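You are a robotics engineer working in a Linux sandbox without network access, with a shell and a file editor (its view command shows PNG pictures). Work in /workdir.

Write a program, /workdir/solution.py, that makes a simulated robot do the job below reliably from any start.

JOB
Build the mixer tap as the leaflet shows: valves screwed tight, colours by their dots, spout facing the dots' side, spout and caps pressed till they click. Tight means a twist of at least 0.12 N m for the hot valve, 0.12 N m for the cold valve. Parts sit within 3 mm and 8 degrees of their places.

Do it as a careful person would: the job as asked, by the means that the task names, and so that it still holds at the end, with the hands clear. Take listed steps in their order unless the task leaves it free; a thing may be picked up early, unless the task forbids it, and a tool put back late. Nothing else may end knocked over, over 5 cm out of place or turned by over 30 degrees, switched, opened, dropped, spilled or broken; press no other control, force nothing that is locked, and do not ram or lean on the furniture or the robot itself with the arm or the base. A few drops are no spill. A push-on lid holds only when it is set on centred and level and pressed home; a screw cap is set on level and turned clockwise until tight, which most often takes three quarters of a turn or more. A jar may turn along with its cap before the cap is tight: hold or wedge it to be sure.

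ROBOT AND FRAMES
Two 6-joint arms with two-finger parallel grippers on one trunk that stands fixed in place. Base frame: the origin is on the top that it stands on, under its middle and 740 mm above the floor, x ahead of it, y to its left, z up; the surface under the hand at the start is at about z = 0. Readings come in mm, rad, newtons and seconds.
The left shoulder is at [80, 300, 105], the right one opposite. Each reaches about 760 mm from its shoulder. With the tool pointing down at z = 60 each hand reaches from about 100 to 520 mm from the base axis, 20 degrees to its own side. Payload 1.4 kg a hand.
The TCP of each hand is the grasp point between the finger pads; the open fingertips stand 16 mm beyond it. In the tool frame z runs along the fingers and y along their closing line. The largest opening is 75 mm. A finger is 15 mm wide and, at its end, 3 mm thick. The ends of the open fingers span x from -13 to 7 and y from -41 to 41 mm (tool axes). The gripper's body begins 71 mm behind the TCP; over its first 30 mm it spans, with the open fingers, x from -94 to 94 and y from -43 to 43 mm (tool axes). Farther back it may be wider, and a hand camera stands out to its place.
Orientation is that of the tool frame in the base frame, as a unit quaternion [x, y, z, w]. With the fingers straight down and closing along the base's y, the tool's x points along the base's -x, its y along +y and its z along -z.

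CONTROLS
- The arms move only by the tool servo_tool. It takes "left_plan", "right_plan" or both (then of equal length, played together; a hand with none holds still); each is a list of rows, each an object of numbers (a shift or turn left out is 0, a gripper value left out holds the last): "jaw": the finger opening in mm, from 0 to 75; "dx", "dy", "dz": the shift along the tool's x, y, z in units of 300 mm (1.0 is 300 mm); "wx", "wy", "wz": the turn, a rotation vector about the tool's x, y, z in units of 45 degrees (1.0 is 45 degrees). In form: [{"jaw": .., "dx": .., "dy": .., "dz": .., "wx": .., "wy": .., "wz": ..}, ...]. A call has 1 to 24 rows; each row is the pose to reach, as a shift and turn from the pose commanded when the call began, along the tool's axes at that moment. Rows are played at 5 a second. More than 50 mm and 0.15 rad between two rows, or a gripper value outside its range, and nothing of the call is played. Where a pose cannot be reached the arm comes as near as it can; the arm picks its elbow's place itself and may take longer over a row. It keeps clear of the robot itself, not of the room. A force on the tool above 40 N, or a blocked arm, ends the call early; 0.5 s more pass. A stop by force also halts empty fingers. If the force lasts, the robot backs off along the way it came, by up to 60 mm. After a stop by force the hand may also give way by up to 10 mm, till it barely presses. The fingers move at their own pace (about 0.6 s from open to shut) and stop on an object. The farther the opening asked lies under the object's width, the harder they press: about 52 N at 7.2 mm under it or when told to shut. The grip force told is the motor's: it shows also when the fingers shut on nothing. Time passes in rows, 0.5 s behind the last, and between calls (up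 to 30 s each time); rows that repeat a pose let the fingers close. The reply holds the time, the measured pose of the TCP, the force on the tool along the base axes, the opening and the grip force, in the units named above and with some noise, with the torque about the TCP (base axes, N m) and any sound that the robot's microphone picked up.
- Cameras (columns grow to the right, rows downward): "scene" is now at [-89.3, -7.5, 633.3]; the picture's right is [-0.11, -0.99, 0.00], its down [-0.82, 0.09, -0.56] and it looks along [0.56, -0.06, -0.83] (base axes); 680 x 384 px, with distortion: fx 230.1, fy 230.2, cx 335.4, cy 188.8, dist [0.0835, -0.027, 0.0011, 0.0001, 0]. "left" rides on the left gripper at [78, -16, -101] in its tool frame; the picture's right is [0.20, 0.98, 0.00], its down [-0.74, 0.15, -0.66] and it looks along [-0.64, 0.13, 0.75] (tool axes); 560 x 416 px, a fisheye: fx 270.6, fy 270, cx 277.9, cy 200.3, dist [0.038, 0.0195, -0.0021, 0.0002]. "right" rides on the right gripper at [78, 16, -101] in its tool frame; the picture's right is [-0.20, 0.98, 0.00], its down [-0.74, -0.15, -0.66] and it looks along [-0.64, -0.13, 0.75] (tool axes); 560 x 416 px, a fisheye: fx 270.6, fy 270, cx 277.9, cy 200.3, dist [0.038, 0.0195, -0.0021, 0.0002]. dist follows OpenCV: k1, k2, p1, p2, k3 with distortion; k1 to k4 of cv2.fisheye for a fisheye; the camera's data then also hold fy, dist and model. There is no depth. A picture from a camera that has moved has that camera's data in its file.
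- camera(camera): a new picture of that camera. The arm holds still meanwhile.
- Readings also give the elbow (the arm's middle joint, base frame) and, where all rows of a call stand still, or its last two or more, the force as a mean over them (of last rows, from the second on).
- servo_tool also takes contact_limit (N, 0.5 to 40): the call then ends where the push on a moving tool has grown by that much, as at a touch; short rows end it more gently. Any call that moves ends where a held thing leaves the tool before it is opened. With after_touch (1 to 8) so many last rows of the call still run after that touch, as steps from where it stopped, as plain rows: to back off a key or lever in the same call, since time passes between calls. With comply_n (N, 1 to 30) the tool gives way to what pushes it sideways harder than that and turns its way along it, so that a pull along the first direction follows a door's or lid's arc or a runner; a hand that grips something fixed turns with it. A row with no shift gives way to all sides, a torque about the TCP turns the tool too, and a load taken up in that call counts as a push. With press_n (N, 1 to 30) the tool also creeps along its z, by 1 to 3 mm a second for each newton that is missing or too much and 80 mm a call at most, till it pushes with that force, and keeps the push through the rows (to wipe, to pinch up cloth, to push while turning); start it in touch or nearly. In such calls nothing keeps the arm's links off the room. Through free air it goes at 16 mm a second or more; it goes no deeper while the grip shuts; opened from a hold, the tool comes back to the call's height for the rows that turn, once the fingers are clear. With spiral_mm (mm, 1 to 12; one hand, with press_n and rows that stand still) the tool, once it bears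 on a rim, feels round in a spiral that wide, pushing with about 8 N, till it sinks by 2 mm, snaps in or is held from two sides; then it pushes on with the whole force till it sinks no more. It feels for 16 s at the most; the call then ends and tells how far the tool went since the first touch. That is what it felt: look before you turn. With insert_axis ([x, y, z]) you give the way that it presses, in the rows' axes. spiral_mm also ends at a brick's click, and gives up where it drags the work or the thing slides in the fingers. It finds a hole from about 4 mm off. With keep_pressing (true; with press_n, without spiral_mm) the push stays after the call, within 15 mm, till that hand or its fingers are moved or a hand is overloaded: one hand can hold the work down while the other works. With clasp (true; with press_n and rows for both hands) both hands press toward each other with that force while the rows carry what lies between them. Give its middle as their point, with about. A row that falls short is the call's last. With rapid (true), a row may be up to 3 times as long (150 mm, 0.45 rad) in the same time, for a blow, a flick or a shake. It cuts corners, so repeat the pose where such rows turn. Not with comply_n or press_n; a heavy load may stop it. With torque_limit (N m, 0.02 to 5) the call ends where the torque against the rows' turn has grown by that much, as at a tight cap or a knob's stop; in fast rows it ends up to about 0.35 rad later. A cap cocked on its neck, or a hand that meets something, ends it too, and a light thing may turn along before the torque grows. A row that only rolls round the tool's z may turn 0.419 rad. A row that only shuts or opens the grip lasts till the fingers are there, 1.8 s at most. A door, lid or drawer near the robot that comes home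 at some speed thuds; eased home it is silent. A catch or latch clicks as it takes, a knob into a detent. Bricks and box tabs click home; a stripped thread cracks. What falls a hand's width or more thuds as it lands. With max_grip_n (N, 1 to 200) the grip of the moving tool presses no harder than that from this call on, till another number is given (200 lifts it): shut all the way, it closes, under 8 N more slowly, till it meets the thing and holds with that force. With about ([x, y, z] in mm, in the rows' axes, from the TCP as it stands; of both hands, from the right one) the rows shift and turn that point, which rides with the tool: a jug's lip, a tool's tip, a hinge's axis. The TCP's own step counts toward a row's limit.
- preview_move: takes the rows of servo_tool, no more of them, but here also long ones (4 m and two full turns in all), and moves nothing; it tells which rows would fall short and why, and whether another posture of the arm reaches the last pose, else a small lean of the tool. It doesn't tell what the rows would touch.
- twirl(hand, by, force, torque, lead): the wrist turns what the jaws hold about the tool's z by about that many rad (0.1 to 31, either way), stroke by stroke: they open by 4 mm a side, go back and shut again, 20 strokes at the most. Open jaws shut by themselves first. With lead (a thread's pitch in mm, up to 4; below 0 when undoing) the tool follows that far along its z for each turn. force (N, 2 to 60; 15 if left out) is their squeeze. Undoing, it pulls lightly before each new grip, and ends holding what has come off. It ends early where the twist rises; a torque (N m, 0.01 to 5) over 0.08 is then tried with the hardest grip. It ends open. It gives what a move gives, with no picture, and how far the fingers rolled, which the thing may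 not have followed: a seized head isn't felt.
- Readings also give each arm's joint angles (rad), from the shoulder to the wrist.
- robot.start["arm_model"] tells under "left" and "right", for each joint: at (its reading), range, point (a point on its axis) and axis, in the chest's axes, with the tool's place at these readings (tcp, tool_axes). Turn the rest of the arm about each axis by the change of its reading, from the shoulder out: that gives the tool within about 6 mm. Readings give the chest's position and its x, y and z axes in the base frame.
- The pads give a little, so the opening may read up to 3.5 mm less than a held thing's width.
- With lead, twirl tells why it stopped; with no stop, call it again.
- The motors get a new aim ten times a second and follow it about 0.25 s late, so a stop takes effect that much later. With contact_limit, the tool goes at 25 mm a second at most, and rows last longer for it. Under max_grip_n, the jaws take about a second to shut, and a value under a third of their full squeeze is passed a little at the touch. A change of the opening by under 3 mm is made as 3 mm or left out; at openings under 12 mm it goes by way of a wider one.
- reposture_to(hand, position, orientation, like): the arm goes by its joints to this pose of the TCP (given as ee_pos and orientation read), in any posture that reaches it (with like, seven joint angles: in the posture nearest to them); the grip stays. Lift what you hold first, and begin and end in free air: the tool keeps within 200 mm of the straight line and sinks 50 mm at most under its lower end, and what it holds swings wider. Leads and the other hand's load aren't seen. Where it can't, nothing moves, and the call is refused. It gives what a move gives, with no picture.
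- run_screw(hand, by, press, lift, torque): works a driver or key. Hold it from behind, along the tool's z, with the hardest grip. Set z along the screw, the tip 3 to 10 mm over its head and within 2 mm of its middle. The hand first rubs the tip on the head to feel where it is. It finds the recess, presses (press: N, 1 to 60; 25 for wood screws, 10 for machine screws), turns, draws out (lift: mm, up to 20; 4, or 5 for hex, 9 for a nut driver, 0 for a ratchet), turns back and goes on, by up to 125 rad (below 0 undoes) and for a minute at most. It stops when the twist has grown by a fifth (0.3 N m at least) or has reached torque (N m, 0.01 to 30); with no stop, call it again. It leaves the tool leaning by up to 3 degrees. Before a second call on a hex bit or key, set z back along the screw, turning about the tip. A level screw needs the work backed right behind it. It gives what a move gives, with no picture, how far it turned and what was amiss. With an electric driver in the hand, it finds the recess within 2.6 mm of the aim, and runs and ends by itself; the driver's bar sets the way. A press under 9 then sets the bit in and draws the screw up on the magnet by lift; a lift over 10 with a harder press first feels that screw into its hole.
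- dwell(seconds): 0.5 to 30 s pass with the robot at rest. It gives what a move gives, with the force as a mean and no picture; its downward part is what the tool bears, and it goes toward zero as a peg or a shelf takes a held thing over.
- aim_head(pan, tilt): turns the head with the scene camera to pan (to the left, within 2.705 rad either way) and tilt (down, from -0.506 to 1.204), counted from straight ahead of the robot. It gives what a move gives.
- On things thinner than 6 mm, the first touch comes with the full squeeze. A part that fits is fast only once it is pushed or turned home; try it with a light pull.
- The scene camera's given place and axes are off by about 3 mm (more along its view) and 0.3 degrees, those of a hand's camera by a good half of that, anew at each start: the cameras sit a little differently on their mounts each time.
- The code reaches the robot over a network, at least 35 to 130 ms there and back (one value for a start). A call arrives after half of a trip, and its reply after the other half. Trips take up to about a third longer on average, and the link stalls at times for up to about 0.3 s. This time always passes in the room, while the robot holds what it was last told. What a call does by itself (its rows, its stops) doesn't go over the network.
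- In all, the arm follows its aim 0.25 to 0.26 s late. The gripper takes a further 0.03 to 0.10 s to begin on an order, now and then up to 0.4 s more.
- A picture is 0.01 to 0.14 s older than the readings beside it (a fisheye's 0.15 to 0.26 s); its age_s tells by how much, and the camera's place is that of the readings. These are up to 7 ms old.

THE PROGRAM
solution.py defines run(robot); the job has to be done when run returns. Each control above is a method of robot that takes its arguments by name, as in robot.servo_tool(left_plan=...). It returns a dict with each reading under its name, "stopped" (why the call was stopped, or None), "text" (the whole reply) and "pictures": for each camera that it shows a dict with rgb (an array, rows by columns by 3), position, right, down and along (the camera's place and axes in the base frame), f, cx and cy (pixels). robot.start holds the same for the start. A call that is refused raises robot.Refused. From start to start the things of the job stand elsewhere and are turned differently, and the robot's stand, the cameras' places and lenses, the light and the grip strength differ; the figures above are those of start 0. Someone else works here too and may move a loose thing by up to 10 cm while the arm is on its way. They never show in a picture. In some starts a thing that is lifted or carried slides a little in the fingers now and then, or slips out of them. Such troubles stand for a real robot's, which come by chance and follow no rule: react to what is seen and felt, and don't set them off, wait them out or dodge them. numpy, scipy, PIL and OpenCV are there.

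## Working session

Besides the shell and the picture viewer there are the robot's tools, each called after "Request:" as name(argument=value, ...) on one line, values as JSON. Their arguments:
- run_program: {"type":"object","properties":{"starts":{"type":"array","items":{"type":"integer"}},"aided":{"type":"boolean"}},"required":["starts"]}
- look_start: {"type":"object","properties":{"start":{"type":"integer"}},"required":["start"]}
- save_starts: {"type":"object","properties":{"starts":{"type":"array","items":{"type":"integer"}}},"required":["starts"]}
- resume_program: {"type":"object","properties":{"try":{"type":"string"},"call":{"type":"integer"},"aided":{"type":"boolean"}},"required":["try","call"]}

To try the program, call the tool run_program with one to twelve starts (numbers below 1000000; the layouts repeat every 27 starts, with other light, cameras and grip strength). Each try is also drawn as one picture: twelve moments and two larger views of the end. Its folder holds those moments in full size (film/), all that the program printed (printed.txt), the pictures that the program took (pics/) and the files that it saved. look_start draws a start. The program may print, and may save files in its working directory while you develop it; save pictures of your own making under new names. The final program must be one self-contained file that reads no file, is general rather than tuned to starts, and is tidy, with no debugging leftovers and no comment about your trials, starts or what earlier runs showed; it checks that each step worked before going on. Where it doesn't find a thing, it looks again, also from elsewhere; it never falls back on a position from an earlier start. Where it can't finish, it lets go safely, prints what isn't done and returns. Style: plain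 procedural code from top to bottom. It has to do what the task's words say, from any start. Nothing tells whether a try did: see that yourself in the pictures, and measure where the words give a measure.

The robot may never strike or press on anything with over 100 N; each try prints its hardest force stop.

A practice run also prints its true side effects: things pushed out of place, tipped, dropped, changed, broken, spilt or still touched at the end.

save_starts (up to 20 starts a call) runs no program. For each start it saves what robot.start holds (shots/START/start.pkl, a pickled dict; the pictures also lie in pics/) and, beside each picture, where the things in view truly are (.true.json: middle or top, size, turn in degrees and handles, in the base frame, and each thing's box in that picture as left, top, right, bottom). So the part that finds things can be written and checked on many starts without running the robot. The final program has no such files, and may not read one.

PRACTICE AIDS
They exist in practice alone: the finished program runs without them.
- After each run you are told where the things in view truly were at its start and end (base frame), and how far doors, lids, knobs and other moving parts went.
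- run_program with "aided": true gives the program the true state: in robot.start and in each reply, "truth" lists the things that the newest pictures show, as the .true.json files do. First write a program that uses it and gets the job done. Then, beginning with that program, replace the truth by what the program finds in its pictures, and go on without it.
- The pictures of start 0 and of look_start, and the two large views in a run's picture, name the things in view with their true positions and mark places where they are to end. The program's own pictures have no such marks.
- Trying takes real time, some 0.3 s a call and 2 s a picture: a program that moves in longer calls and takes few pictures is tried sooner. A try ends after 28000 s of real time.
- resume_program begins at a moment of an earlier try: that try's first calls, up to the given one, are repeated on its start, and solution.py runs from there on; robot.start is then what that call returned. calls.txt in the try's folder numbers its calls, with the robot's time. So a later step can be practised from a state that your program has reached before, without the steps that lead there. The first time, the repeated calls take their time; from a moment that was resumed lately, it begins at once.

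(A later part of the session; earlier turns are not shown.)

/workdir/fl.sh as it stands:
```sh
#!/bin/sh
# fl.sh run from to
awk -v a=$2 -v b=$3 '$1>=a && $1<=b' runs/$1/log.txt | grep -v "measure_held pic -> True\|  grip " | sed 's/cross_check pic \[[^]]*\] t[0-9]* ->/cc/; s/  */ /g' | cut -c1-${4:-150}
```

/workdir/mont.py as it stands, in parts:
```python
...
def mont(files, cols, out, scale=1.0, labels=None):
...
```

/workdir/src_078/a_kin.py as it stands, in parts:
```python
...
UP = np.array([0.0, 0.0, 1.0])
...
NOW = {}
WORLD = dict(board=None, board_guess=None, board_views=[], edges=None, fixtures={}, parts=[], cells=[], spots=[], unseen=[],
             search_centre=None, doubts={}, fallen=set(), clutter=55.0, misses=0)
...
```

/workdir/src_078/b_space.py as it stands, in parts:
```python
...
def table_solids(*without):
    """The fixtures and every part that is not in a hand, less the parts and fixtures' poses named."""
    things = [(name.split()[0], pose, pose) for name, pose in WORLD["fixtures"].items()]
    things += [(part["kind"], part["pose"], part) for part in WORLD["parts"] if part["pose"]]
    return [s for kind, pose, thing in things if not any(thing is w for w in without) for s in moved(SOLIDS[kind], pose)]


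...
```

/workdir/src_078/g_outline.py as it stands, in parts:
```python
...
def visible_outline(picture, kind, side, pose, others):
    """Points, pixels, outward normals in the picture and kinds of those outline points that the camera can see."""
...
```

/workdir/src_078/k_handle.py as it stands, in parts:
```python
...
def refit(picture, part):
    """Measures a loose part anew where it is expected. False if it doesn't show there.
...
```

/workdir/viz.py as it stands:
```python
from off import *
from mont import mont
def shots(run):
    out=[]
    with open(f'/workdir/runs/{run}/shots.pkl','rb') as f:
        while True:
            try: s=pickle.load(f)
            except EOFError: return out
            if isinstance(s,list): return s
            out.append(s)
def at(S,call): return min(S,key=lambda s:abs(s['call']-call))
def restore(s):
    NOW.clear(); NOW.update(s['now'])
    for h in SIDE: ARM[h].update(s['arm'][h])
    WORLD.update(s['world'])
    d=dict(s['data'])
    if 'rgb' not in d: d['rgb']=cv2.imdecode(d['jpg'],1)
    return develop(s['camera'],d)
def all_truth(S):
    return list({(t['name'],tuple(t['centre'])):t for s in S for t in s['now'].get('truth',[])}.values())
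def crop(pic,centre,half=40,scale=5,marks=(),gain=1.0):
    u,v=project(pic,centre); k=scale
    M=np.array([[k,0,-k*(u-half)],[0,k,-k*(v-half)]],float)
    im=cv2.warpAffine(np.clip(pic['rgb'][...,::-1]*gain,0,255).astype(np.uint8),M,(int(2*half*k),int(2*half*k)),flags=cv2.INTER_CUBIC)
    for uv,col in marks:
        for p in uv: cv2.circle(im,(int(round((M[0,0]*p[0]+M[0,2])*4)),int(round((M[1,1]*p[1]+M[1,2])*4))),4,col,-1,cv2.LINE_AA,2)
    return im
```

```bash
cd /workdir; ./fl.sh 078_start172 477 582 170
```

```text
 477 off_seat pic handle [309.7 166.1 88.5] t0 -> [-0.44, -0.011, 0.4] 
 477 mount -> True 
 477 parts [' spout [ 221.5 -137.6 7. ] t0', 'hot cap [71.1 81.7 0.1] t0', 'cold cap [410.4 305.2 0.1] t0', ' handle [ 151.4 -246. -0.2] t0']
 477 mount handle cold
 477 plan_for [ handle [ 151.4 -246. -0.2] t0] cold -> [ handle [ 151.4 -246. -0.2] t0, plan left drag s2.6 g1.6 tool [ 152.1 -240.1 31.9] lean 27 y_z -0.39 shift [ 43.5 
 477 drag handle [ 151.4 -246. -0.2] t0 plan left drag s2.6 g1.6 tool [ 152.1 -240.1 31.9] lean 27 y_z -0.39 shift [ 43.5 -11.6 0. ]
 480 refit pic handle [ 151.4 -246. -0.2] t0 -> True 
 480 drag -> None 
 480 plan_for [ handle [ 161.1 -255.2 0.2] t0] cold -> [ handle [ 161.1 -255.2 0.2] t0, plan left drag s2.2 g1.4 tool [ 162.1 -249.9 32.7] lean 29 y_z -0.28 shift [ 43.5 
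 480 drag handle [ 161.1 -255.2 0.2] t0 plan left drag s2.2 g1.4 tool [ 162.1 -249.9 32.7] lean 29 y_z -0.28 shift [ 43.5 -11.6 0. ]
 482 refit pic handle [ 161.1 -255.2 0.2] t0 -> True 
 488 lower left [ 159.1 -255.7 30.8] t150 -> True at [ 159.4 -257.2 31.1] F [ 0.8 -3.7 2.6] w 0.0
 489 PRESS 4 at [ 160.1 -259.6 23.2] F [ 1.6 -3.8 9.5] w 0.0 []
 490 PRESS 4 at [ 166.6 -259. 21.9] F [-5.3 8.3 6.1] w 0.0 []
 491 PRESS 4 at [ 180.5 -262.2 22.1] F [-6.3 6.6 5.8] w 0.0 []
 493 drag -> None 
 493 inspect handle [ 204.6 -266.8 0.2] t0
 498 look_at [ 204.6 -266.9 8.7] 150 240 handle [ 204.6 -266.8 0.2] t0 -> pic 
 498 inspect -> None 
 498 plan_for [ handle [ 145.8 -242.1 -0.4] t0] cold -> [ handle [ 145.8 -242.1 -0.4] t0, plan left drag s3.1 g1.8 tool [ 147.4 -235.9 31.8] lean 34 y_z -0.28 shift [ 77.
 498 drag handle [ 145.8 -242.1 -0.4] t0 plan left drag s3.1 g1.8 tool [ 147.4 -235.9 31.8] lean 34 y_z -0.28 shift [ 77.3 -20.7 0. ]
 503 refit pic handle [ 145.8 -242.1 -0.4] t0 -> False 
 503 drag -> None 
 503 inspect handle [ 152.9 -261.5 -0.3] t0
 508 look_at [ 152.9 -261.6 8.2] 150 240 handle [ 152.9 -261.5 -0.3] t0 -> pic 
 508 inspect -> None 
 508 plan_for [ handle [ 145.4 -242.9 -0.1] t0] cold -> [ handle [ 145.4 -242.9 -0.1] t0, plan left drag s3.0 g1.9 tool [ 146.5 -237.1 32.1] lean 28 y_z -0.37 shift [ 69.
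 508 drag handle [ 145.4 -242.9 -0.1] t0 plan left drag s3.0 g1.9 tool [ 146.5 -237.1 32.1] lean 28 y_z -0.37 shift [ 69.3 -40. 0. ]
 513 refit pic handle [ 145.4 -242.9 -0.1] t0 -> True 
 513 drag -> None 
 513 plan_for [ handle [ 157.4 -253.2 -0.1] t1] cold -> [ handle [ 157.4 -253.2 -0.1] t1, plan left drag s2.5 g1.5 tool [ 158.9 -248.5 32.6] lean 28 y_z -0.27 shift [ 43.
 513 drag handle [ 157.4 -253.2 -0.1] t1 plan left drag s2.5 g1.5 tool [ 158.9 -248.5 32.6] lean 28 y_z -0.27 shift [ 43.5 -11.6 0. ]
 515 refit pic handle [ 157.4 -253.2 -0.1] t1 -> True 
 521 lower left [ 155.7 -252.5 31.2] t151 -> True at [ 155.8 -251.1 30.5] F [-0.2 3.8 1.9] w 0.0
 522 PRESS 4 at [ 156.5 -253.7 23.7] F [ 1.6 -4.2 7.2] w 0.0 []
 523 PRESS 4 at [ 162.7 -253.5 22.2] F [-5.2 8. 6.2] w 0.0 []
 524 PRESS 4 at [ 175. -255.8 21.6] F [-5.6 6.9 6.2] w 0.0 []
 526 drag -> None 
 526 inspect handle [ 200.9 -264.9 -0.1] t1
 531 look_at [ 201. -265. 8.4] 150 240 handle [ 200.9 -264.9 -0.1] t1 -> pic 
 531 inspect -> None 
 531 plan_for [ handle [ 139.3 -239.2 -0.3] t0] cold -> [ handle [ 139.3 -239.2 -0.3] t0, plan left drag s3.7 g2.2 tool [ 141.8 -232.8 31.5] lean 31 y_z -0.44 shift [ 69.
 531 drag handle [ 139.3 -239.2 -0.3] t0 plan left drag s3.7 g2.2 tool [ 141.8 -232.8 31.5] lean 31 y_z -0.44 shift [ 69.3 -40. 0. ]
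 536 refit pic handle [ 139.3 -239.2 -0.3] t0 -> True 
 536 drag -> None 
 536 plan_for [ handle [ 147.5 -251.6 1. ] t0] cold -> [ handle [ 147.5 -251.6 1. ] t0, plan left drag s3.2 g1.9 tool [ 150.4 -246.5 33.3] lean 28 y_z -0.35 shift [45. 0.
 536 drag handle [ 147.5 -251.6 1. ] t0 plan left drag s3.2 g1.9 tool [ 150.4 -246.5 33.3] lean 28 y_z -0.35 shift [45. 0. 0.]
 538 refit pic handle [ 147.5 -251.6 1. ] t0 -> True 
 544 lower left [ 149.6 -247.5 32.7] t151 -> False at [ 148.9 -250. 38.6] F [-1. 4.3 8.6] w 0.0
 545 PRESS 4 at [ 148. -247.2 38.4] F [0.5 4. 8.7] w 0.0 []
 546 PRESS 4 at [ 169.8 -243. 30.6] F [-2.7 4.6 -1.2] w 0.0 []
 547 PRESS 4 at [ 182.1 -241.8 21.4] F [-5.5 5.7 4.5] w 0.0 []
 549 drag -> None 
 549 inspect handle [ 192.5 -251.6 1. ] t0
 554 look_at [ 192.5 -251.5 9.5] 150 240 handle [ 192.5 -251.6 1. ] t0 -> pic 
 554 inspect -> None 
 554 plan_for [ handle [ 146.2 -235.6 0. ] t0] cold -> [ handle [ 146.2 -235.6 0. ] t0, plan left drag s3.0 g1.8 tool [ 147.5 -229.5 32.3] lean 34 y_z -0.25 shift [ 69.3 
 554 drag handle [ 146.2 -235.6 0. ] t0 plan left drag s3.0 g1.8 tool [ 147.5 -229.5 32.3] lean 34 y_z -0.25 shift [ 69.3 -40. 0. ]
 559 refit pic handle [ 146.2 -235.6 0. ] t0 -> True 
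 569 lower left [ 150.8 -237.7 36.7] t145 -> False at [ 151.5 -238.2 37.5] F [ 0.8 -1.6 7.1] w 0.0
 570 PRESS 4 at [ 151.1 -238.4 37.4] F [-0.7 4.7 5.2] w 0.0 []
 571 PRESS 4 at [ 161.6 -248.1 37.2] F [-2.8 5.3 5.7] w 0.0 []
 572 PRESS 4 at [ 178.4 -259. 35.4] F [-3.3 4.2 5.2] w 0.0 []
 573 PRESS 4 at [ 194.6 -269.2 34.7] F [-5.1 8.4 6. ] w 0.0 []
 574 PRESS 4 at [ 211.4 -280.1 35.2] F [-4.3 5. 4. ] w 0.0 []
 576 drag -> None 
 576 inspect handle [ 215.5 -275.6 0. ] t0
 581 look_at [ 215.6 -275.6 8.5] 150 240 handle [ 215.5 -275.6 0. ] t0 -> pic 
 581 inspect -> None 
 581 plan_for [ handle [ 208.2 -278.9 -0.3] t0] cold -> [ handle [ 208.2 -278.9 -0.3] t0, plan right w57 j75 s-0.3 tool [ 209.3 -284.1 18.9] lean 20] 
 581 pick_up handle [ 208.2 -278.9 -0.3] t0 plan right w57 j75 s-0.3 tool [ 209.3 -284.1 18.9] lean 20
```

```bash
cd /workdir; cat mont.py; cat src/g_outline.py
```

```text
import sys, cv2, numpy as np
def mont(files, cols, out, scale=1.0, labels=None):
    ims=[cv2.imread(f) if isinstance(f,str) else f for f in files]
    ims=[cv2.resize(i,None,fx=scale,fy=scale,interpolation=cv2.INTER_CUBIC if scale>1 else cv2.INTER_AREA) for i in ims]
    h=max(i.shape[0] for i in ims); w=max(i.shape[1] for i in ims)
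    rows=(len(ims)+cols-1)//cols
    M=np.zeros((rows*h,cols*w,3),np.uint8)
    for k,i in enumerate(ims):
        r,c=divmod(k,cols); M[r*h:r*h+i.shape[0],c*w:c*w+i.shape[1]]=i
        if labels: cv2.putText(M,str(labels[k]),(c*w+4,r*h+16),cv2.FONT_HERSHEY_SIMPLEX,0.55,(0,255,255),1)
    cv2.imwrite(out,M)
if __name__=='__main__':
    mont(sys.argv[4:],int(sys.argv[1]),sys.argv[3],float(sys.argv[2]),[f.split('/')[-1] for f in sys.argv[4:]])
# ------------------------------------------------------------------ outlines

# An outline is a table of rows: point, tangent, outward direction, and the kind of step the picture shows there.
PLAIN, WARM, RED, BLUE, DARK = range(5)
COLOUR = {"hot": RED, "cold": BLUE, None: PLAIN}
# The share of an outline that has to lie on edges, and the distance over the error across and along a view.
LEAST_SHARE = {"valve": 0.36, "cover": 0.38, "handle": 0.45, "cap": 0.6, "spout": 0.36, "block": 0.5, "stand": 0.45}
SHARPNESS = np.array([700.0, 700.0, 100.0])
# Profiles of the round parts: pairs of height and radius, from the foot up.
PROFILES = {
    "foot": [(0, 0), (0, 7.4), (1.8, 8.75)],
    "seal": [(2, 8.9), (5.2, 8.9)],
    "thread": [(5.5, 8.75), (18.5, 8.75)],
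    "nut": [(19, 8.75), (19, 12.5), (21, 12.5), (34, 11.8), (34, 6.5)],
    "collar": [(34.5, 6.5), (45.8, 6.5), (45.8, 3)],
    "stem": [(46.5, 3), (68.5, 3), (70, 2), (70, 0)],
    "cover": [(0, 0), (0, 18.3), (16, 18.3), (22, 15.5), (26, 9.5), (26, 6.8)],
    "hub": [(0, 0), (0, 11), (17, 11), (17, 4.2)],
    "spoke": [(13, 3.6), (23, 5), (27, 4.8), (28.5, 3.5), (28.5, 0)],
    "cap": [(0, 0), (0, 9.3), (9.8, 9.3), (12.3, 5), (12.3, 0)],
    "spigot": [(0, 0), (0, 10), (19, 10)],
    "bulb": [(19.4, 10), (19.4, 15.9), (28.2, 15.9), (35.5, 9)],
    "outlet": [(80.6, 0), (80.6, 10.8), (94.5, 10.8), (94.5, 9)],
}


def outline(P, tangent, outward, kind):
    return np.column_stack([P, np.broadcast_to(tangent, P.shape), np.broadcast_to(outward, P.shape), np.full(len(P), kind)])


def straight(a, b, outward, kind, gap):
    count = max(1, int(length(b - a) / gap + 0.5))
    return outline(a + (np.arange(count)[:, None] + 0.5) / count * (b - a), unit(b - a), outward, kind)


def ring(centre, radius, kind, gap=2.5):
    outward = circle(1, 0, max(10, int(2 * np.pi * radius / gap)))
    return outline(centre + radius * outward, np.cross(UP, outward), outward, kind)


def border(eye, z, radius, way, kind):
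    """Where a colour ends round a cylinder, upward or downward, on the side that faces the eye."""
    rows = ring(z * UP, radius, kind, 1.6)
    rows = rows[(unit(eye - rows[:, :3]) * rows[:, 6:9]).sum(1) > 0.25]
    rows[:, 6:9] = way * UP
    return rows


def box_outline(eye, centre, half, kind):
    rows, axis = [], np.eye(3)
    for i, j, k in ((0, 1, 2), (1, 2, 0), (2, 0, 1)):
        for a, b in ((1, 1), (1, -1), (-1, 1), (-1, -1)):
            if (a * (eye - centre)[i] > half[i]) != (b * (eye - centre)[j] > half[j]):
                edge = centre + a * half[i] * axis[i] + b * half[j] * axis[j]
                rows.append(straight(edge - half[k] * axis[k], edge + half[k] * axis[k], a * axis[i] + b * axis[j], kind, 5))
    return np.vstack(rows)


def lathe(eye, profile, kind, pose=(np.zeros(3), np.eye(3)), gap=1.6):
    """The contour of a round body as seen from the eye."""
    eye = (eye - pose[0]) @ pose[1]
    profile, rows = np.array(profile, float), [np.zeros((0, 10))]
    normals = unit(np.diff(profile, axis=0) * [1, -1])
    for (z, r), (z2, r2), (out, up) in zip(profile, profile[1:], normals):
        cosine = (r * out - up * (eye[2] - z)) / (out * np.hypot(*eye[:2]) + 1e-9)
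        for angle in np.arctan2(eye[1], eye[0]) + np.arccos([cosine] if abs(cosine) < 1 else []) * np.array([[1], [-1]]):
            for way in rot(2, angle)[:, :, 0]:
                rows.append(straight(r * way + z * UP, r2 * way + z2 * UP, out * way + up * UP, kind, gap))
    for (z, r), below, above in zip(profile[1:], normals, normals[1:]):
        edge = ring(z * UP, r, kind, gap)
        faces = [normal[0] * edge[:, 6:9] + normal[1] * UP for normal in (below, above)]
        facing = [((eye - edge[:, :3]) * face).sum(1) > 0 for face in faces]
        edge[:, 6:9] = faces[0] + faces[1]
        rows.append(edge[(facing[0] != facing[1]) & (below[0] * above[1] > below[1] * above[0])])
    rows = np.vstack(rows)
    return np.c_[pose[0] + rows[:, :3] @ pose[1].T, rows[:, 3:6] @ pose[1].T, rows[:, 6:9] @ pose[1].T, rows[:, 9]]


def outline_of(kind, side, eye):
    """What a thing shows of its edges, in its own frame, to an eye given in that frame."""
    if kind == "board":
        rows = [box_outline(eye, 7.5 * UP, [134.5, 54.4, 7.5], WARM)]
        rows += [ring(np.array([x, -40.8, 15]), 9.85, colour) for x, colour in ((-75, RED), (75, BLUE))]
        rows += [ring(screw, 3.85, PLAIN) for screw in patch([-122.2, 122.2], [-42, 42], 15.5)]
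        rows += [ring(np.array([x, 0, SOCKET_TOP]), r, PLAIN, 3.5) for x in SOCKET_X.values() for r in (19.05, 9.7 if x else 10.5)]
    elif kind == "block":
        rows = [box_outline(eye, 13 * UP, [75, 30, 13], WARM)] + [ring(np.array([x, 0, 26]), 10.5, DARK) for x in BLOCK_HOLES]
    elif kind == "stand":
        rows = [box_outline(eye, centre, half, WARM) for centre, half, _, _ in SOLIDS["stand"][:2]]
        rows += [lathe(eye, [(8, 8), (80, 8)], WARM, (SPOUT_ARC[-1] * FLAT, np.eye(3)), 4)]
    elif kind == "valve":
        rows = [lathe(eye, PROFILES[name], WARM) for name in ("foot", "thread", "nut", "stem")]
        rows += [lathe(eye, PROFILES[name], COLOUR[side]) for name in ("seal", "collar")]
        rows += [border(eye, z, r, way, COLOUR[side]) for z, r, way in ((2, 8.9, -1), (5.2, 8.9, 1), (34, 6.5, -1))]
    elif kind == "handle":
        rows = [lathe(eye, PROFILES["spoke"], PLAIN, (8.5 * UP, rot(2, a) @ rot(1, np.pi / 2))) for a in YAWS[::6]]
        rows += [lathe(eye, PROFILES["hub"], PLAIN), ring(17 * UP, 4.2, DARK, 1.6)]
    elif kind == "spout":
        line = np.vstack([SPOUT_LINE[:1], SPOUT_ARC, SPOUT_LINE[-1:] + 14 * UP])
        rows = [lathe(eye, [(0, 9), (length(b - a), 9)], PLAIN, (a, turn_onto(UP, b - a)), 3) for a, b in zip(line, line[1:])]
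        rows += [lathe(eye, PROFILES["spigot"], WARM, gap=1.2), lathe(eye, PROFILES["bulb"], PLAIN)]
        rows += [lathe(eye, PROFILES["outlet"], PLAIN, (SPOUT_ARC[-1] * FLAT, np.eye(3)))]
    elif kind == "cover":
        rows = [lathe(eye, PROFILES["cover"], PLAIN)]
        rows += [ring(26 * UP, 6.8, DARK, 0.8)] if eye[2] > 26 else [ring(0 * UP, 14.2, PLAIN)] if eye[2] < 0 else []
    else:
        rows = [lathe(eye, PROFILES["cap"], COLOUR[side], gap=1.2)]
    return np.vstack(rows)


def edge_response(picture, uv, normal, kind, width=0.6):
    """The strength of the step across each outline point, where it is of the kind expected."""
    inner, outer = (sample(picture["image"], uv + sign * width * normal, cv2.INTER_CUBIC) for sign in (-1, 1))
    step = length(inner - outer)
    a, b = uv - (width + 1.4) * normal, uv + (width + 1.4) * normal
    warm, red = (sample(picture[name], a) - sample(picture[name], b) for name in ("warm", "red"))
    gate = np.select([kind == WARM, kind == RED, kind == BLUE, kind == DARK],
                     [warm / 0.08, red / 0.1, -warm / 0.1, (outer - inner).sum(-1) / (step + 1e-6)], 1.0)
    return step * np.clip(gate, 0, 1) * usable(picture, a) * usable(picture, b)


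def visible_outline(picture, kind, side, pose, others):
    """Points, pixels, outward normals in the picture and kinds of those outline points that the camera can see."""
    rows = outline_of(kind, side, (picture["eye"] - pose[0]) @ pose[1])
    P = pose[0] + rows[:, :3] @ pose[1].T
    uv = project(picture, P)
    along, outward = (project(picture, P + 0.05 * rows[:, i:i + 3] @ pose[1].T) - uv for i in (3, 6))
    normal = unit(along[:, ::-1] * [-1, 1])
    normal *= np.where((normal * outward).sum(1) < 0, -1, 1)[:, None]
    seen = usable(picture, uv + 2 * normal) & usable(picture, uv - 2 * normal) & (length(along) > 0.01)
    core = [(c, np.maximum(half - 0.5, 0), R, max(r - 1.6, 0)) for c, half, R, r in moved(SOLIDS[kind], pose) if kind != "cap"]
    seen[seen] = ~hidden(picture["eye"], P[seen], core + others + picture["solids"])
    return P[seen], uv[seen], normal[seen], rows[seen, 9]


def nudged(pose, change):
    return pose[0] + change[:3], turn(change[3:]) @ pose[1]


def carried(cov, arm):
    """A covariance of shifts and turns about one point, told about a point this far from it."""
    spread = np.block([[np.eye(3), -np.cross(np.eye(3), arm)], [np.zeros((3, 3)), np.eye(3)]])
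    return spread @ cov @ spread.T


def doubt(pose, pivot, shifts, turns, axes=np.eye(3)):
    """Covariance of a pose that may be shifted along, and turned about, axes through a pivot. Turns in degrees."""
    spread = np.kron(np.eye(2), axes) * np.r_[np.broadcast_to(shifts, 3), np.radians(np.broadcast_to(turns, 3))]
    return carried(spread @ spread.T, pose[0] - pivot)


def fit_outline(picture, kind, side, pose, cov, others, change=np.zeros(6), reaches=(6, 4, 2.5, 1.5, 1.5)):
    """Moves a pose, as far as its covariance allows, till the thing's outline lies on the picture's edges."""
    prior = np.linalg.inv(cov)
    for reach in reaches:
        now = nudged(pose, change)
        P, uv, normal, kinds = visible_outline(picture, kind, side, now, others)
        if len(P) < 8:
            return dict(pose=pose, support=0, share=0, strain=0, merit=-99)
        steps, i = np.arange(-reach - 0.5, reach + 0.6, 0.25), np.arange(len(P))
        response = edge_response(picture, uv[:, None] + steps[:, None] * normal[:, None], normal[:, None], kinds[:, None])
        inner = response[:, 1:-1]
        peaks = inner * ((inner >= response[:, :-2]) & (inner > response[:, 2:]))
        j = (np.sqrt(peaks) * np.exp(-0.5 * (steps[1:-1] / reach) ** 2)).argmax(1)
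        a, b, c = response[i, j], response[i, j + 1], response[i, j + 2]
        offset = steps[j + 1] + 0.125 * np.clip((a - c) / np.minimum(a - 2 * b + c, -1e-9), -1, 1)
        weight = ramp(peaks[i, j], 0.04, 0.19)
        slope = np.stack([((project(picture, P + 0.05 * e) - uv) * normal).sum(1) / 0.05 for e in np.eye(3)], 1)
        J = np.c_[slope, np.cross(P - now[0], slope)]
        step, scale = np.zeros(6), max(0.5, reach / 3.5)
        for _ in range(6):
            w = 0.25 * weight / (1 + ((offset - J @ step) / scale) ** 2) ** 1.5 / scale ** 2
            info = J.T @ (J * w[:, None])
            step = np.linalg.solve(info + prior, J.T @ (w * offset) - prior @ change)
        change = np.r_[change[:3] + step[:3], turn_vector(turn(step[3:]) @ turn(change[3:]))]
    support, strain = (weight * np.exp(-0.5 * ((offset - J @ step) / 0.7) ** 2)).sum(), change @ prior @ change
    return dict(pose=nudged(pose, change), change=change, info=info, cov=np.linalg.inv(info + prior), support=support,
                share=support / len(P), strain=strain, merit=support - 0.35 * len(P) - strain / 2)


def seek_outline(picture, kind, side, pose, cov, others, reach, count=3):
    """Fits an outline from the few shifts in the picture, up to reach pixels, at which it lies best on edges."""
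    P, uv, normal, kinds = visible_outline(picture, kind, side, pose, others)
    if len(P) < 8:
        return fit_outline(picture, kind, side, pose, cov, others)
    P, uv, normal, kinds = (values[::len(P) // 130 + 1] for values in (P, uv, normal, kinds))
    shifts = np.stack(np.meshgrid(*[np.arange(-reach, reach + 0.1, 2.0)] * 2), -1)
    response = np.minimum(edge_response(picture, uv + shifts[:, :, None], normal, kinds, 1.5), 0.5)
    score = (response @ np.where(kinds == PLAIN, 0.4, 1)).astype(np.float32)
    peaks = score >= cv2.dilate(score, np.ones((5, 5)))
    slope = np.stack([(project(picture, P + 0.05 * e) - uv) / 0.05 for e in np.eye(3)], -1)
    J = np.concatenate([slope, np.cross((P - pose[0])[:, None], slope)], -1).mean(0)
    gain = cov @ J.T @ np.linalg.inv(J @ cov @ J.T + np.eye(2))
    fits = [fit_outline(picture, kind, side, pose, cov, others, gain @ shift)
            for shift in shifts[peaks][np.argsort(-score[peaks])[:count]]]
    return max(fits, key=lambda fit: fit["merit"])


def refine(picture, kind, side, pose, cov, blur, others, reach):
    """A pose and its covariance, bettered by a picture whose own errors have the covariance blur. None if it doesn't show."""
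    way = pose[0] - picture["eye"]
    blur = blur + doubt(pose, pose[0], length(way) / SHARPNESS, 0.3, turn_onto(UP, way))
    fit = seek_outline(picture, kind, side, pose, cov + blur, others, reach)
    if fit["share"] < LEAST_SHARE[kind] or fit["support"] < 8 or fit["strain"] > 16:
        return None
    gain = cov @ np.linalg.inv(cov + blur)
    return dict(fit, pose=nudged(pose, gain @ fit["change"]), cov=cov - gain @ (cov + blur - fit["cov"]) @ gain.T)
```

```bash
cd /workdir; cat > q44.py <<'E'
from viz import *
S=shots('078_start172')
ims=[];lab=[]
for c in (480,482,498,503,513,515,536,538,559):
    s=at(S,c); pic=restore(s)
    part=[p for p in WORLD['parts'] if p['kind']=='handle' and not p['seated']][0]
    T=[t['centre'] for t in NOW.get('truth',[]) if t['name']=='cross handle']
    before=part['pose']; ok=refit(pic,part)
    P,uv,_,_=visible_outline(pic,'handle',None,part['pose'],table_solids(part))
    print(c,s['camera'],before[0],ok,part['pose'][0],T,pic['eye'])
    ims.append(crop(pic,part['pose'][0]+8*UP,80,2.5,[(uv,(0,255,0))])); lab.append(c)
mont(ims,3,'v/a.png',1,lab)
E
python3 q44.py
```

```text
480 left [ 151.4  -245.99   -0.21] True [ 161.12 -255.2     0.22] [[308.0, 167.0, 98.0], [149.0, -245.0, 9.0]] [  61.23 -187.13  136.36]
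482 left [ 161.12 -255.2     0.22] True [ 158.03 -260.97   -1.75] [[308.0, 167.0, 98.0], [149.0, -245.0, 9.0]] [  89.89 -164.06  121.74]
498 right [ 204.58 -266.84    0.22] False [ 204.58 -266.84    0.22] [[308.0, 167.0, 98.0], [146.0, -241.0, 9.0]] [ 228.88 -345.43  228.27]
503 left [ 145.79 -242.09   -0.36] False [ 145.79 -242.09   -0.36] [[308.0, 167.0, 98.0], [146.0, -241.0, 9.0]] [ 101.87 -129.17  110.45]
513 left [ 145.37 -242.86   -0.07] True [ 157.4  -253.21   -0.05] [[308.0, 167.0, 98.0], [146.0, -241.0, 9.0]] [  63.14 -171.51  132.42]
515 left [ 157.4  -253.21   -0.05] True [ 154.31 -257.28   -1.44] [[308.0, 167.0, 98.0], [146.0, -241.0, 9.0]] [  91.91 -157.61  124.34]
536 left [ 139.35 -239.22   -0.28] True [ 147.54 -251.57    0.99] [[308.0, 167.0, 98.0], [140.0, -238.0, 9.0]] [  73.64 -156.38  133.85]
538 left [ 147.54 -251.57    0.99] True [ 146.7  -252.62    0.41] [[308.0, 167.0, 98.0], [140.0, -238.0, 9.0]] [  93.49 -150.62  128.54]
559 left [ 146.23 -235.59    0.04] True [ 149.76 -243.94    4.44] [[308.0, 167.0, 98.0], [147.0, -234.0, 9.0]] [ 100.62 -122.57  109.81]
```

View /workdir/v/a.png

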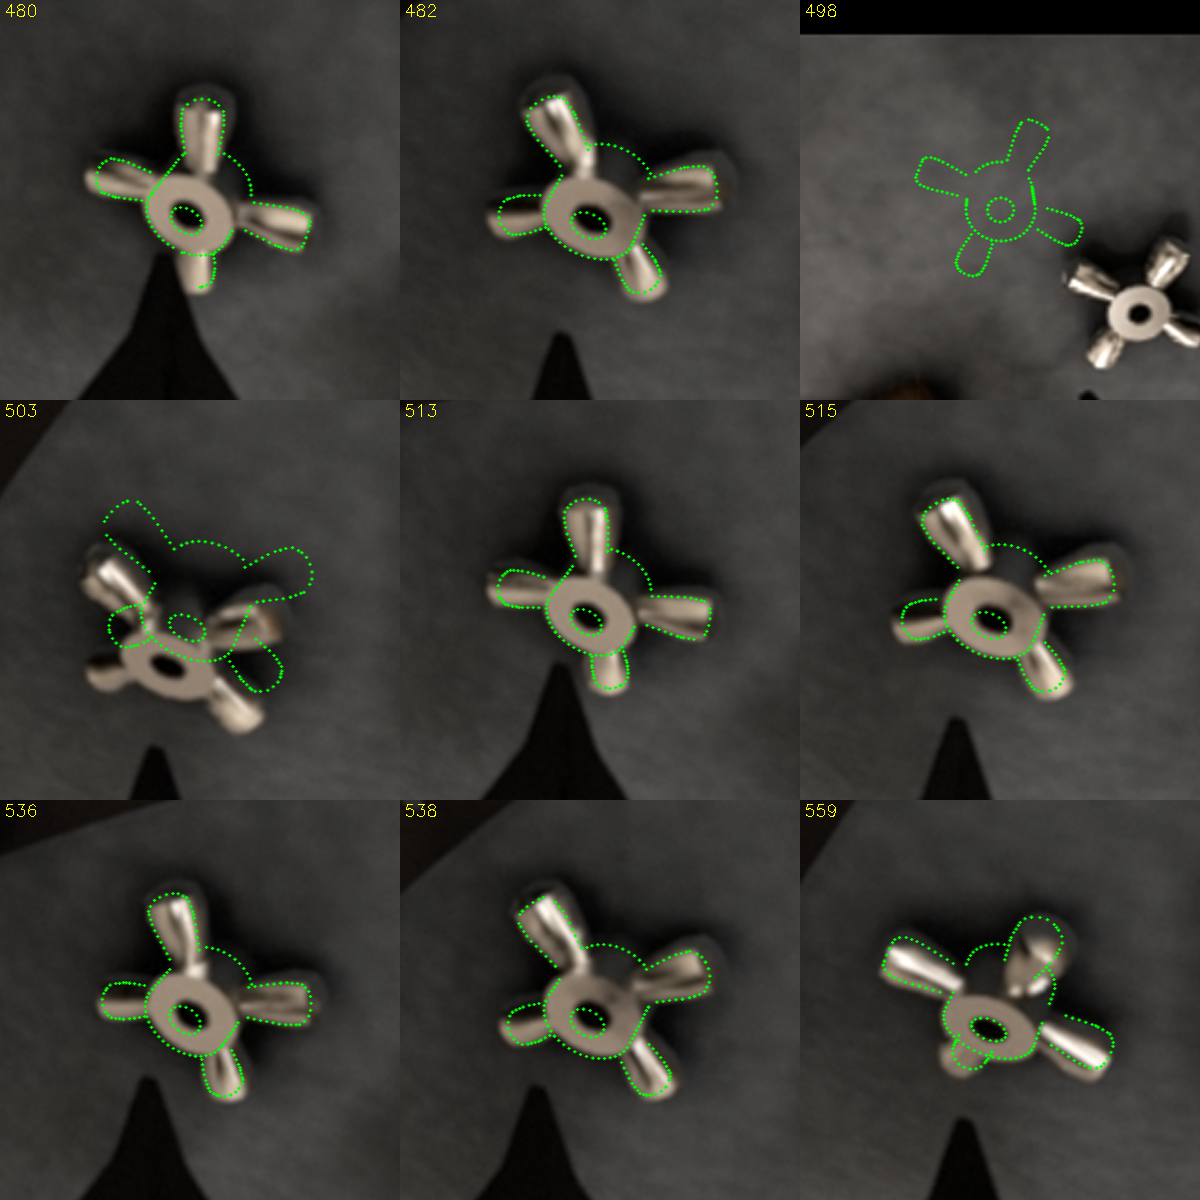

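```bash
cd /workdir; cat src/j_find.py; cat src/i_calibrate.py
```

```text
# ------------------------------------------------------------------ finding the loose parts

CLOSE = 310.0
VALVE_SECTION = np.array([(1, 8.75), (10, 8.75), (20, 12.5), (34, 10.7), (46, 6.5), (52, 3), (58, 3), (64, 3), (69, 3)])


def loose_parts(kind=None, side=None):
    return [part for part in WORLD["parts"] if part["pose"] and not part["seated"]
            and kind in (None, part["kind"]) and (side is None or part["side"] in (None, side))]


def low_parts():
    return [part for part in loose_parts() if not part.get("in_stand")]


def is_known(part):
    return any(part is other for other in WORLD["parts"])


def forget(part):
    WORLD["parts"] = [other for other in WORLD["parts"] if other is not part]


def lying_valve(place):
    """A valve at rest with its middle over a place: on the table, or leaning on a fixture under one end."""
    along, radius = VALVE_SECTION.T
    P = place[0] + (along - 35)[:, None] * place[1][:, 0] + 3 * UP
    low = [shape for shape in table_solids(*WORLD["parts"]) if shape[0][2] < 14]
    z = radius + np.max([(solid_distance(shape, P) < 0) * 2 * shape[0][2] for shape in low], 0)
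    lines = [np.polyfit(along[[i, j]], z[[i, j]], 1) for i in range(3) for j in range(3, len(z))]
    line = max(lines, key=lambda line: np.polyval(line, 26))
    axes = place[1] @ rot(1, np.arccos(np.clip(line[0], -0.7, 0.7)))
    return place[0] + np.polyval(line, 35) * UP - 35 * axes[:, 2], axes


def valve_side(picture, pose):
    """Hot or cold by the colour of a valve's collar; None if neither shows."""
    P = pose[0] + np.vstack([circle(4.8, z, 8) for z in (38, 42, 46)]) @ pose[1].T
    red, blue = (evidence([picture], P, colour).mean() for colour in ("red", "blue"))
    return None if max(red, blue) < -0.55 else "hot" if red > blue else "cold"


def in_view(picture, P, far):
    """Which points the picture shows from no farther than this and not at a flat angle."""
    way = picture["eye"] - P
    seen = usable(picture, project(picture, P)) & (length(way) < far) & (unit(way)[:, 2] > 0.25)
    seen[seen] = ~hidden(picture["eye"], P[seen], table_solids(*low_parts()) + POST + arm_mount(picture["camera"])[:1] + picture["solids"])
    return seen


def well_shown(picture, kind, pose, far):
    P = load_balls(kind, pose)[:, :3]
    return usable(picture, project(picture, P)).mean() > 0.7 and in_view(picture, P, far).mean() > 0.4


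def lowest_point(kind, pose):
    balls = load_balls(kind, pose)
    return min(balls[:, :3] - balls[:, 3:] * UP, key=lambda point: point[2])


def leaning_spouts(eye, flat):
    """Poses of a spout, nearer, farther or propped up, that look from the eye much like this flat one."""
    riser = flat[0] + 50 * flat[1][:, 2]
    poses = [shifted(flat, share * (riser - eye)) for share in (-0.02, 0.025, 0.05)]
    for roll in np.radians([-45, -22, 0, 22, 45]):
        for pitch in np.radians([-20, 0, 20]):
            axes = flat[1] @ rot(1, pitch) @ rot(2, roll)
            pose = riser - 50 * axes[:, 2], axes
            poses.append(shifted(pose, -(eye - riser) / (eye - riser)[2] * lowest_point("spout", pose)[2]))
    return poses


def fallen_guesses(bare, centre, kind):
    """The ways in which a cover, a cap or the spout may have come to rest after a fall."""
    found = []
    if kind == "spout":
        foot, axes = shifted(WORLD["fixtures"]["stand"], HOLE_FLOOR * UP)
        found += [(kind, None, (foot, rot(2, angle) @ axes)) for angle in np.radians(np.arange(-40, 41, 10))]
        for name, way in (("left spout", -1), ("right spout", 1)):
            score, place = locate([bare], name, centre, 300, 3)[0]
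            if score > 0.1:
                found += [(kind, None, pose) for pose in leaning_spouts(bare["eye"], on_side(kind, place[0], yaw_of(place[1]), way))]
    for name in {"cover": ["lying cover", "open cover"], "cap": ["hot cap", "cold cap"]}.get(kind, []):
        side = name.split()[0] if kind == "cap" else None
        for score, (spot, _) in locate([bare], name, centre, 330, 2, count=4):
            poses = [with_middle(kind, spot + MIDDLES[kind], rot(1, np.pi))]
            poses += [on_side(kind, spot, yaw, 1) for yaw in YAWS[::2]] * (name != "open cover")
            found += [(kind, side, pose) for pose in poses] * (score > 0.05)
    return found


def resting_doubt(kind, pose, across, high, tilt):
    """Covariance of the pose of a part at rest. A fallen one may be turned or propped up more than was guessed."""
    if kind == "spout" and not is_upright(pose):
        tilt = 10 if middle(kind, pose)[2] > 16 else tilt
        return doubt(pose, middle(kind, pose), [across + 3, across + 3, high + 3], [tilt, tilt, 5])
    return doubt(pose, middle(kind, pose), [across, across, high], [tilt, tilt, 5 if kind == "valve" or is_upright(pose) else 12])


def guesses(picture):
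    """Kinds, sides and poses of what may be parts in a picture."""
    solids = table_solids(*low_parts(), *(WORLD["fixtures"][name] for name in WORLD["fixtures"] if "wall" in name))
    bare = cover_solids(picture, solids + held_solids() + PLATES + POST[:2], 1.0)
    centre = (picture["eye"] + 130 * picture["axes"][:, 2]) * FLAT
    found = []
    if "block" in WORLD["fixtures"]:
        found += [("valve", None, chain(WORLD["fixtures"]["block"], (np.array([x, 0, HOLE_FLOOR]), np.eye(3)))) for x in BLOCK_HOLES]
    for name in ("hot valve", "cold valve", "handle", "cover", "hot cap", "cold cap"):
        side, kind = name.split() if " " in name else (None, name)
        for score, place in locate([bare], name, centre, 330, 2.5, count=3 if side else 5):
            if score > 0.25 and kind == "valve":
                place = locate([bare], name, place[0], 6, 1, yaw_of(place[1]) + np.radians(np.arange(-12, 13, 2)))[0][1]
                found += [(kind, side, lying_valve((place[0], rot(2, aside) @ place[1]))) for aside in (-0.1, 0, 0.1)]
            elif score > 0.25:
                found.append((kind, side, place))
    spout_taken = any(part["kind"] == "spout" and (part["seated"] or not part["pose"]) for part in WORLD["parts"])
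    for kind in WORLD["fallen"] - ({"spout"} if spout_taken else set()):
        found += fallen_guesses(bare, centre, kind)
    return [guess for guess in found if well_shown(picture, guess[0], guess[2], 450)]


def looks_like_cover(picture, pose):
    """Whether an upright cover's top shows as a dark hole in a lighter rim, or a fallen one shows whole and gleaming."""
    if not is_upright(pose):
        centre = middle("cover", pose)
        face = sample(picture["image"], project(picture, centre + np.vstack([circle(r, 0, 12) for r in (3, 6, 9, 12)]))).mean(1)
        dull, bright = np.percentile(face, [15, 85])
        whole = usable(picture, project(picture, centre + circle(19, 0, 12))).all()
        return whole and (pose[1][2, 2] < -0.7 or bright > max(1.3 * dull, 0.7))
    rings = [pose[0] + circle(r, z, 12) @ pose[1].T for r, z in ((3.5, 26), (9.5, 25))]
    hole, rim = (sample(picture["image"], project(picture, P)).mean(1) for P in rings)
    return np.percentile(rim, 10) > 0.25 + 1.5 * np.percentile(hole, 70)


def recognise(picture):
    """The loose parts whose outlines a picture from a hand shows."""
    others, fits, found = table_solids(*low_parts()) + held_solids(), [], []
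    for kind, side, pose in guesses(picture):
        fallen = kind == "spout" or kind != "valve" and not is_upright(pose)
        fit = seek_outline(picture, kind, side, pose, resting_doubt(kind, pose, 4, 1, 1), others, 12 if fallen else 6, 2)
        if kind == "valve":
            side = valve_side(picture, fit["pose"])
        if (fit["share"] > max(LEAST_SHARE[kind], 0.45 * fallen) and fit["support"] > (70 if kind == "spout" else 22)
                and (kind != "valve" or side) and (kind != "cover" or looks_like_cover(picture, fit["pose"]))):
            rank = fit["merit"] + {"spout": 200 - 0.5 * min(middle(kind, pose)[2], 30), "valve": 30, "cover": 20}.get(kind, 0)
            fits.append((rank - 5 * fallen, kind, side, fit["pose"]))
    for _, kind, side, pose in sorted(fits, key=lambda row: -row[0]):
        centre = middle(kind, pose)
        if all(solid_distance(shape, centre) > 6 and not kind == part["kind"] == "spout"
               for part in found for shape in moved(SOLIDS[part["kind"]], part["pose"])):
            found.append(dict(kind=kind, side=side, pose=pose, seated=False, range=length(centre - picture["eye"])))
    return found


def nearest_turn(kind, pose, like):
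    """Of the poses in which a part looks the same, the one turned most like another."""
    axes = pose[1] @ rot(2, SYMMETRY[kind])
    return pose[0], axes[np.argmax((axes * like[1]).sum((1, 2)))]


def note_parts(picture):
    """Brings what is known of the loose parts up to date."""
    shown = []
    for new in recognise(picture):
        centre = middle(new["kind"], new["pose"])
        same = [part for part in loose_parts(new["kind"], new["side"])
                if part["kind"] == "spout" or length(middle(part["kind"], part["pose"]) - centre) < 25]
        if not same:
            WORLD["parts"].append(new)
        elif new["range"] < max(same[0]["range"], 230):
            same[0].update(new, pose=nearest_turn(new["kind"], new["pose"], same[0]["pose"]))
        shown.append(same[0] if same else new)
    for part in low_parts():
        P = part["pose"][0] + MIDDLES[part["kind"]][2] * part["pose"][1][:, 2] + circle(5, 0, 6)
        if not any(part is other for other in shown) and in_view(picture, P, 400).all() and evidence([picture], P, "table").mean() > 0.6:
            forget(part)
    corners = (WORLD["unseen"][:, None] + circle(30, 8, 4)).reshape(-1, 3)
    WORLD["unseen"] = WORLD["unseen"][~in_view(picture, corners, 360).reshape(-1, 4).all(1)]


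def note_fixtures(picture):
    """Looks for the valve block till it has been measured once, and measures it and the spout's stand better."""
    fixtures, doubts = WORLD["fixtures"], WORLD["doubts"]
    if "block" not in doubts:
        find_fixture(without([picture], "board", "stand", "leaflet"), "block", YAWS[:7:6], 0.6)
    for name, pose in [(name, fixtures[name]) for name in ("block", "stand") if name in fixtures]:
        cov = doubts.get(name, doubt(pose, pose[0], [7, 7, 0.01], [0.01, 0.01, 1.5]))
        if length(pose[0] - picture["eye"]) < 520 and in_view(picture, pose[0] + circle(26, 30, 8), 520).mean() > 0.5:
            blur = doubt(pose, picture["eye"], 1.5, 0.4)
            better = refine(picture, name, None, pose, cov, blur, table_solids(pose) + held_solids(), 16)
            if better:
                fixtures[name], doubts[name] = better["pose"], better["cov"]
    for part in loose_parts("spout"):
        if part.get("in_stand"):
            part["pose"] = shifted(fixtures["stand"], HOLE_FLOOR * UP)


def take_note(picture):
    note_fixtures(picture)
    note_parts(picture)
    return picture


def look_at(target, near, far, *without):
    """A picture of a point from whichever free hand gets a view of it, or None."""
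    for hand in sorted(SIDE, key=lambda hand: length(target - arm_foot(hand))):
        if ARM[hand]["calibrated"] and not ARM[hand]["held"] and park(OTHER[hand]):
            q, score = view_options(hand, target, near, far, *without)
            if any(travel(hand, q[k], 75) for k in np.argsort(-score)[:2]):
                return take_note(photograph(hand))
    return None


def inspect(part):
    """Looks at a part from close by, and forgets it if it isn't there."""
    target = middle(part["kind"], part["pose"])
    for near, far in ((150, 240), (200, CLOSE - 10)):
        part["range"] = 999
        look_at(target, near, far, part)
        if part["range"] < CLOSE or not is_known(part):
            return
    forget(part)


def search_again(centre):
    """Counts the whole table as unseen, to be searched outward from a point."""
    cells = WORLD["cells"]
    free = np.min([solid_distance(shape, cells + 10 * UP) for shape in table_solids(*WORLD["parts"]) + POST], 0) > 0
    near = np.min([length(cells - arm_foot(hand)) for hand in SIDE], 0) < 800
    WORLD["unseen"] = cells[free & near][np.argsort(length(cells[free & near] - centre))]
    WORLD["search_centre"] = centre


def count_as_fallen(part, point):
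    """Has a part searched for outward from a point, and from now on in all the ways in which it may lie."""
    forget(part)
    WORLD["fallen"].add(part["kind"])
    search_again(point * FLAT)


def find_parts(kind, side, count):
    """Loose parts of a kind, each seen from close by. Searches the table till there are that many."""
    while True:
        sure = [part for part in loose_parts(kind, side) if part["range"] < CLOSE]
        unsure = [part for part in loose_parts(kind, side) if part["range"] >= CLOSE]
        if len(sure) >= count or not (unsure or len(WORLD["unseen"])):
            return sure
        if unsure:
            inspect(min(unsure, key=lambda part: part["range"]))
        else:
            cell, WORLD["unseen"] = WORLD["unseen"][0], WORLD["unseen"][1:]
            if not look_at(cell, 240, 330):
                WORLD["unseen"] = WORLD["unseen"][length(WORLD["unseen"] - cell) > 75]


def survey_parts():
    """Calibrates both arms on the board, then finds every part. False if neither arm could be calibrated."""
    WORLD["parts"].append(dict(kind="spout", side=None, pose=shifted(WORLD["fixtures"]["stand"], HOLE_FLOOR * UP),
                               seated=False, in_stand=True, range=0))
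    pictures = []
    for hand in SIDE:
        park(OTHER[hand])
        pictures += calibrate(hand)
    pictures = [picture for picture in pictures if ARM[picture["camera"]]["calibrated"]]
    search_again(WORLD["board"][0])
    for note in (place_camera, note_fixtures, note_parts):
        for picture in pictures:
            note(picture)
    if pictures:
        for kind, side in dict.fromkeys((kind, side if kind in ("valve", "cap") else None) for kind, side in STEPS):
            find_parts(kind, side, 2 if kind in ("cover", "handle") else 1)
    WORLD["clutter"] = 26.0
    return bool(pictures)


# ------------------------------------------------------------------ hand camera views and calibration

FIX_SPREAD = np.r_[np.radians([0.7, 0.7, 1.0, 3.5, 3.5, 3.5]), [4.0] * 3, [1.5, 1.5, 2.5], np.radians([0.2] * 3)]


def view_options(hand, target, near, far, *without, openness=3):
    """Joint readings from which the hand's camera sees a point past the fingers, each with a score."""
    count = 12000
    axes = turn(RANDOM.normal(0, 0.55, (count, 3)) * FLAT) @ tool_axes(RANDOM.uniform(-np.pi, np.pi, count), 0)
    sight = RANDOM.uniform([-0.52, -0.45, 1], [-0.22, 0.45, 1], (count, 3))
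    distance = RANDOM.uniform(near, far, count)
    eye = target - distance[:, None] * (axes @ unit(sight)[..., None])[..., 0]
    q, room = joints_for(hand, (eye - axes @ ARM[hand]["mount"][0], axes))
    score = 2 * unit(eye - target)[:, 2] - distance / 200 - np.abs(sight[:, 1]) - 5
    for barred in ARM[hand]["barred"]:
        room[length((q - barred) * LEVERS) < 45] = 0
    good = np.nonzero((room > 0.04) & (eye[:, 2] > 0.3 * distance))[0][:600]
    if len(good):
        margin, slack = (14, 0.02) if ARM[hand]["calibrated"] else (35, 0.08)
        gaps = clearance(hand, q[good], 75, obstacles(hand), slack=slack)
        score[good] += np.minimum(gaps[:, 1], 40) / 25
        good = good[(gaps > [margin + WORLD["clutter"], margin]).all(1)]
    blocking = obstacles(hand, *without) + POST + arm_mount(hand)[:1]
    spots = target + np.vstack([circle(10, 0, 6), np.zeros(3)])
    shown = np.mean([~hidden(eye[good], np.tile(spot, (len(good), 1)), blocking, 6) for spot in spots], 0)
    return q[good], score[good] + openness * shown


def solve_calibration():
    """Fits the board's place and both arms' errors to all the views of the board so far."""
    views, guess = WORLD["board_views"], WORLD["board_guess"]

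    def unpack(x):
        fixes = {}
        for hand, values in zip(SIDE, (x[3:18], x[18:])):
            fixes[hand] = fix = values * FIX_SPREAD
            fix[6:9] -= forward(hand, HOME + fix[:6])[0][0] - forward(hand, HOME)[0][0]
        return (guess[0] + 5 * x[:3] * FLAT, rot(2, 0.02 * x[2]) @ guess[1]), fixes

    groups = {hand: [np.array(values) for values in zip(*[view[1:] for view in views if view[0] == hand])] for hand in SIDE}

    def misfit(x):
        board, fixes = unpack(x)
        terms = [x]
        for hand, group in groups.items():
            if group:
                q, p, R, whiten = group
                seen = chain(true_camera(hand, q, fixes[hand]), (p, R))
                error = (whiten @ np.c_[seen[0] - board[0], turn_vector(seen[1] @ board[1].T)][..., None])[..., 0]
                size = (error ** 2).sum(1, keepdims=True) / 12 + 1e-9
                terms.append((error * np.sqrt(np.log1p(size) / size)).ravel())
        return np.concatenate(terms)

    WORLD["solution"] = least_squares(misfit, WORLD.get("solution", np.zeros(33)), max_nfev=25).x
    board, fixes = unpack(WORLD["solution"])
    WORLD["board"] = WORLD["fixtures"]["board"] = board
    for hand in SIDE:
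        ARM[hand]["fix"] = fixes[hand]


def note_board(picture, fit):
    """Adds a fit of the board to the calibration."""
    hand = picture["camera"]
    noise = doubt(fit["pose"], true_pose(hand, picture["q"])[0], 0.6, 0.2)
    cov = noise + np.linalg.inv(fit["info"] + np.diag([1e-3] * 3 + [30] * 3))
    seen = chain(inverse((picture["eye"], picture["axes"])), fit["pose"])
    WORLD["board_views"].append((hand, picture["q"], *seen, np.linalg.cholesky(np.linalg.inv(cov)).T))
    solve_calibration()
    place_camera(picture)


def measure_board(picture, rough, share=0.58, support=40):
    """The board as one picture shows it, or None. Before an arm is calibrated it may be far from where it is expected."""
    board, others = WORLD["board"], table_solids(WORLD["board"]) + held_solids()
    if rough:
        starts = [pose for _, pose in locate([picture], "board", board[0], 90, 3, yaw_of(board[1]) + np.radians(np.arange(-12, 13, 2)))]
        fits = [seek_outline(picture, "board", None, pose, doubt(pose, board[0], 12, 4), others, 10) for pose in starts]
        fits.append(seek_outline(picture, "board", None, board, doubt(board, picture["eye"], 10, 3.5), others, 40))
    else:
        fits = [seek_outline(picture, "board", None, board, doubt(board, picture["eye"], 3, 1), others, 8, 2)]
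    fit = max(fits, key=lambda fit: fit["support"])
    return fit if fit["share"] > share and fit["support"] > (90 if rough else support) else None


def calibrate(hand, wanted=8):
    """Looks at the board from postures that differ widely. Returns the pictures, with their cameras corrected."""
    target = WORLD["board"][0] + 70 * UP
    pictures, visited, good = [], [], 0
    for _ in range(2 * wanted):
        q, score = view_options(hand, target, 200 if good else 280, 380)
        if len(q) < 5:
            q, score = view_options(hand, target, 250, 620)
        if not len(q):
            break
        if visited:
            score = score + 4 * length((q[:, None] - np.array(visited)) * [1, 0.7, 0.7, 1, 1.3, 0.6]).min(1)
        visited.append(q[score.argmax()])
        if not travel(hand, visited[-1], 75):
            continue
        pictures.append(photograph(hand))
        fit = measure_board(pictures[-1], good < 4)
        if fit:
            note_board(pictures[-1], fit)
            good += 1
        if good >= wanted:
            break
    ARM[hand]["calibrated"] = good >= 4
    return pictures
```

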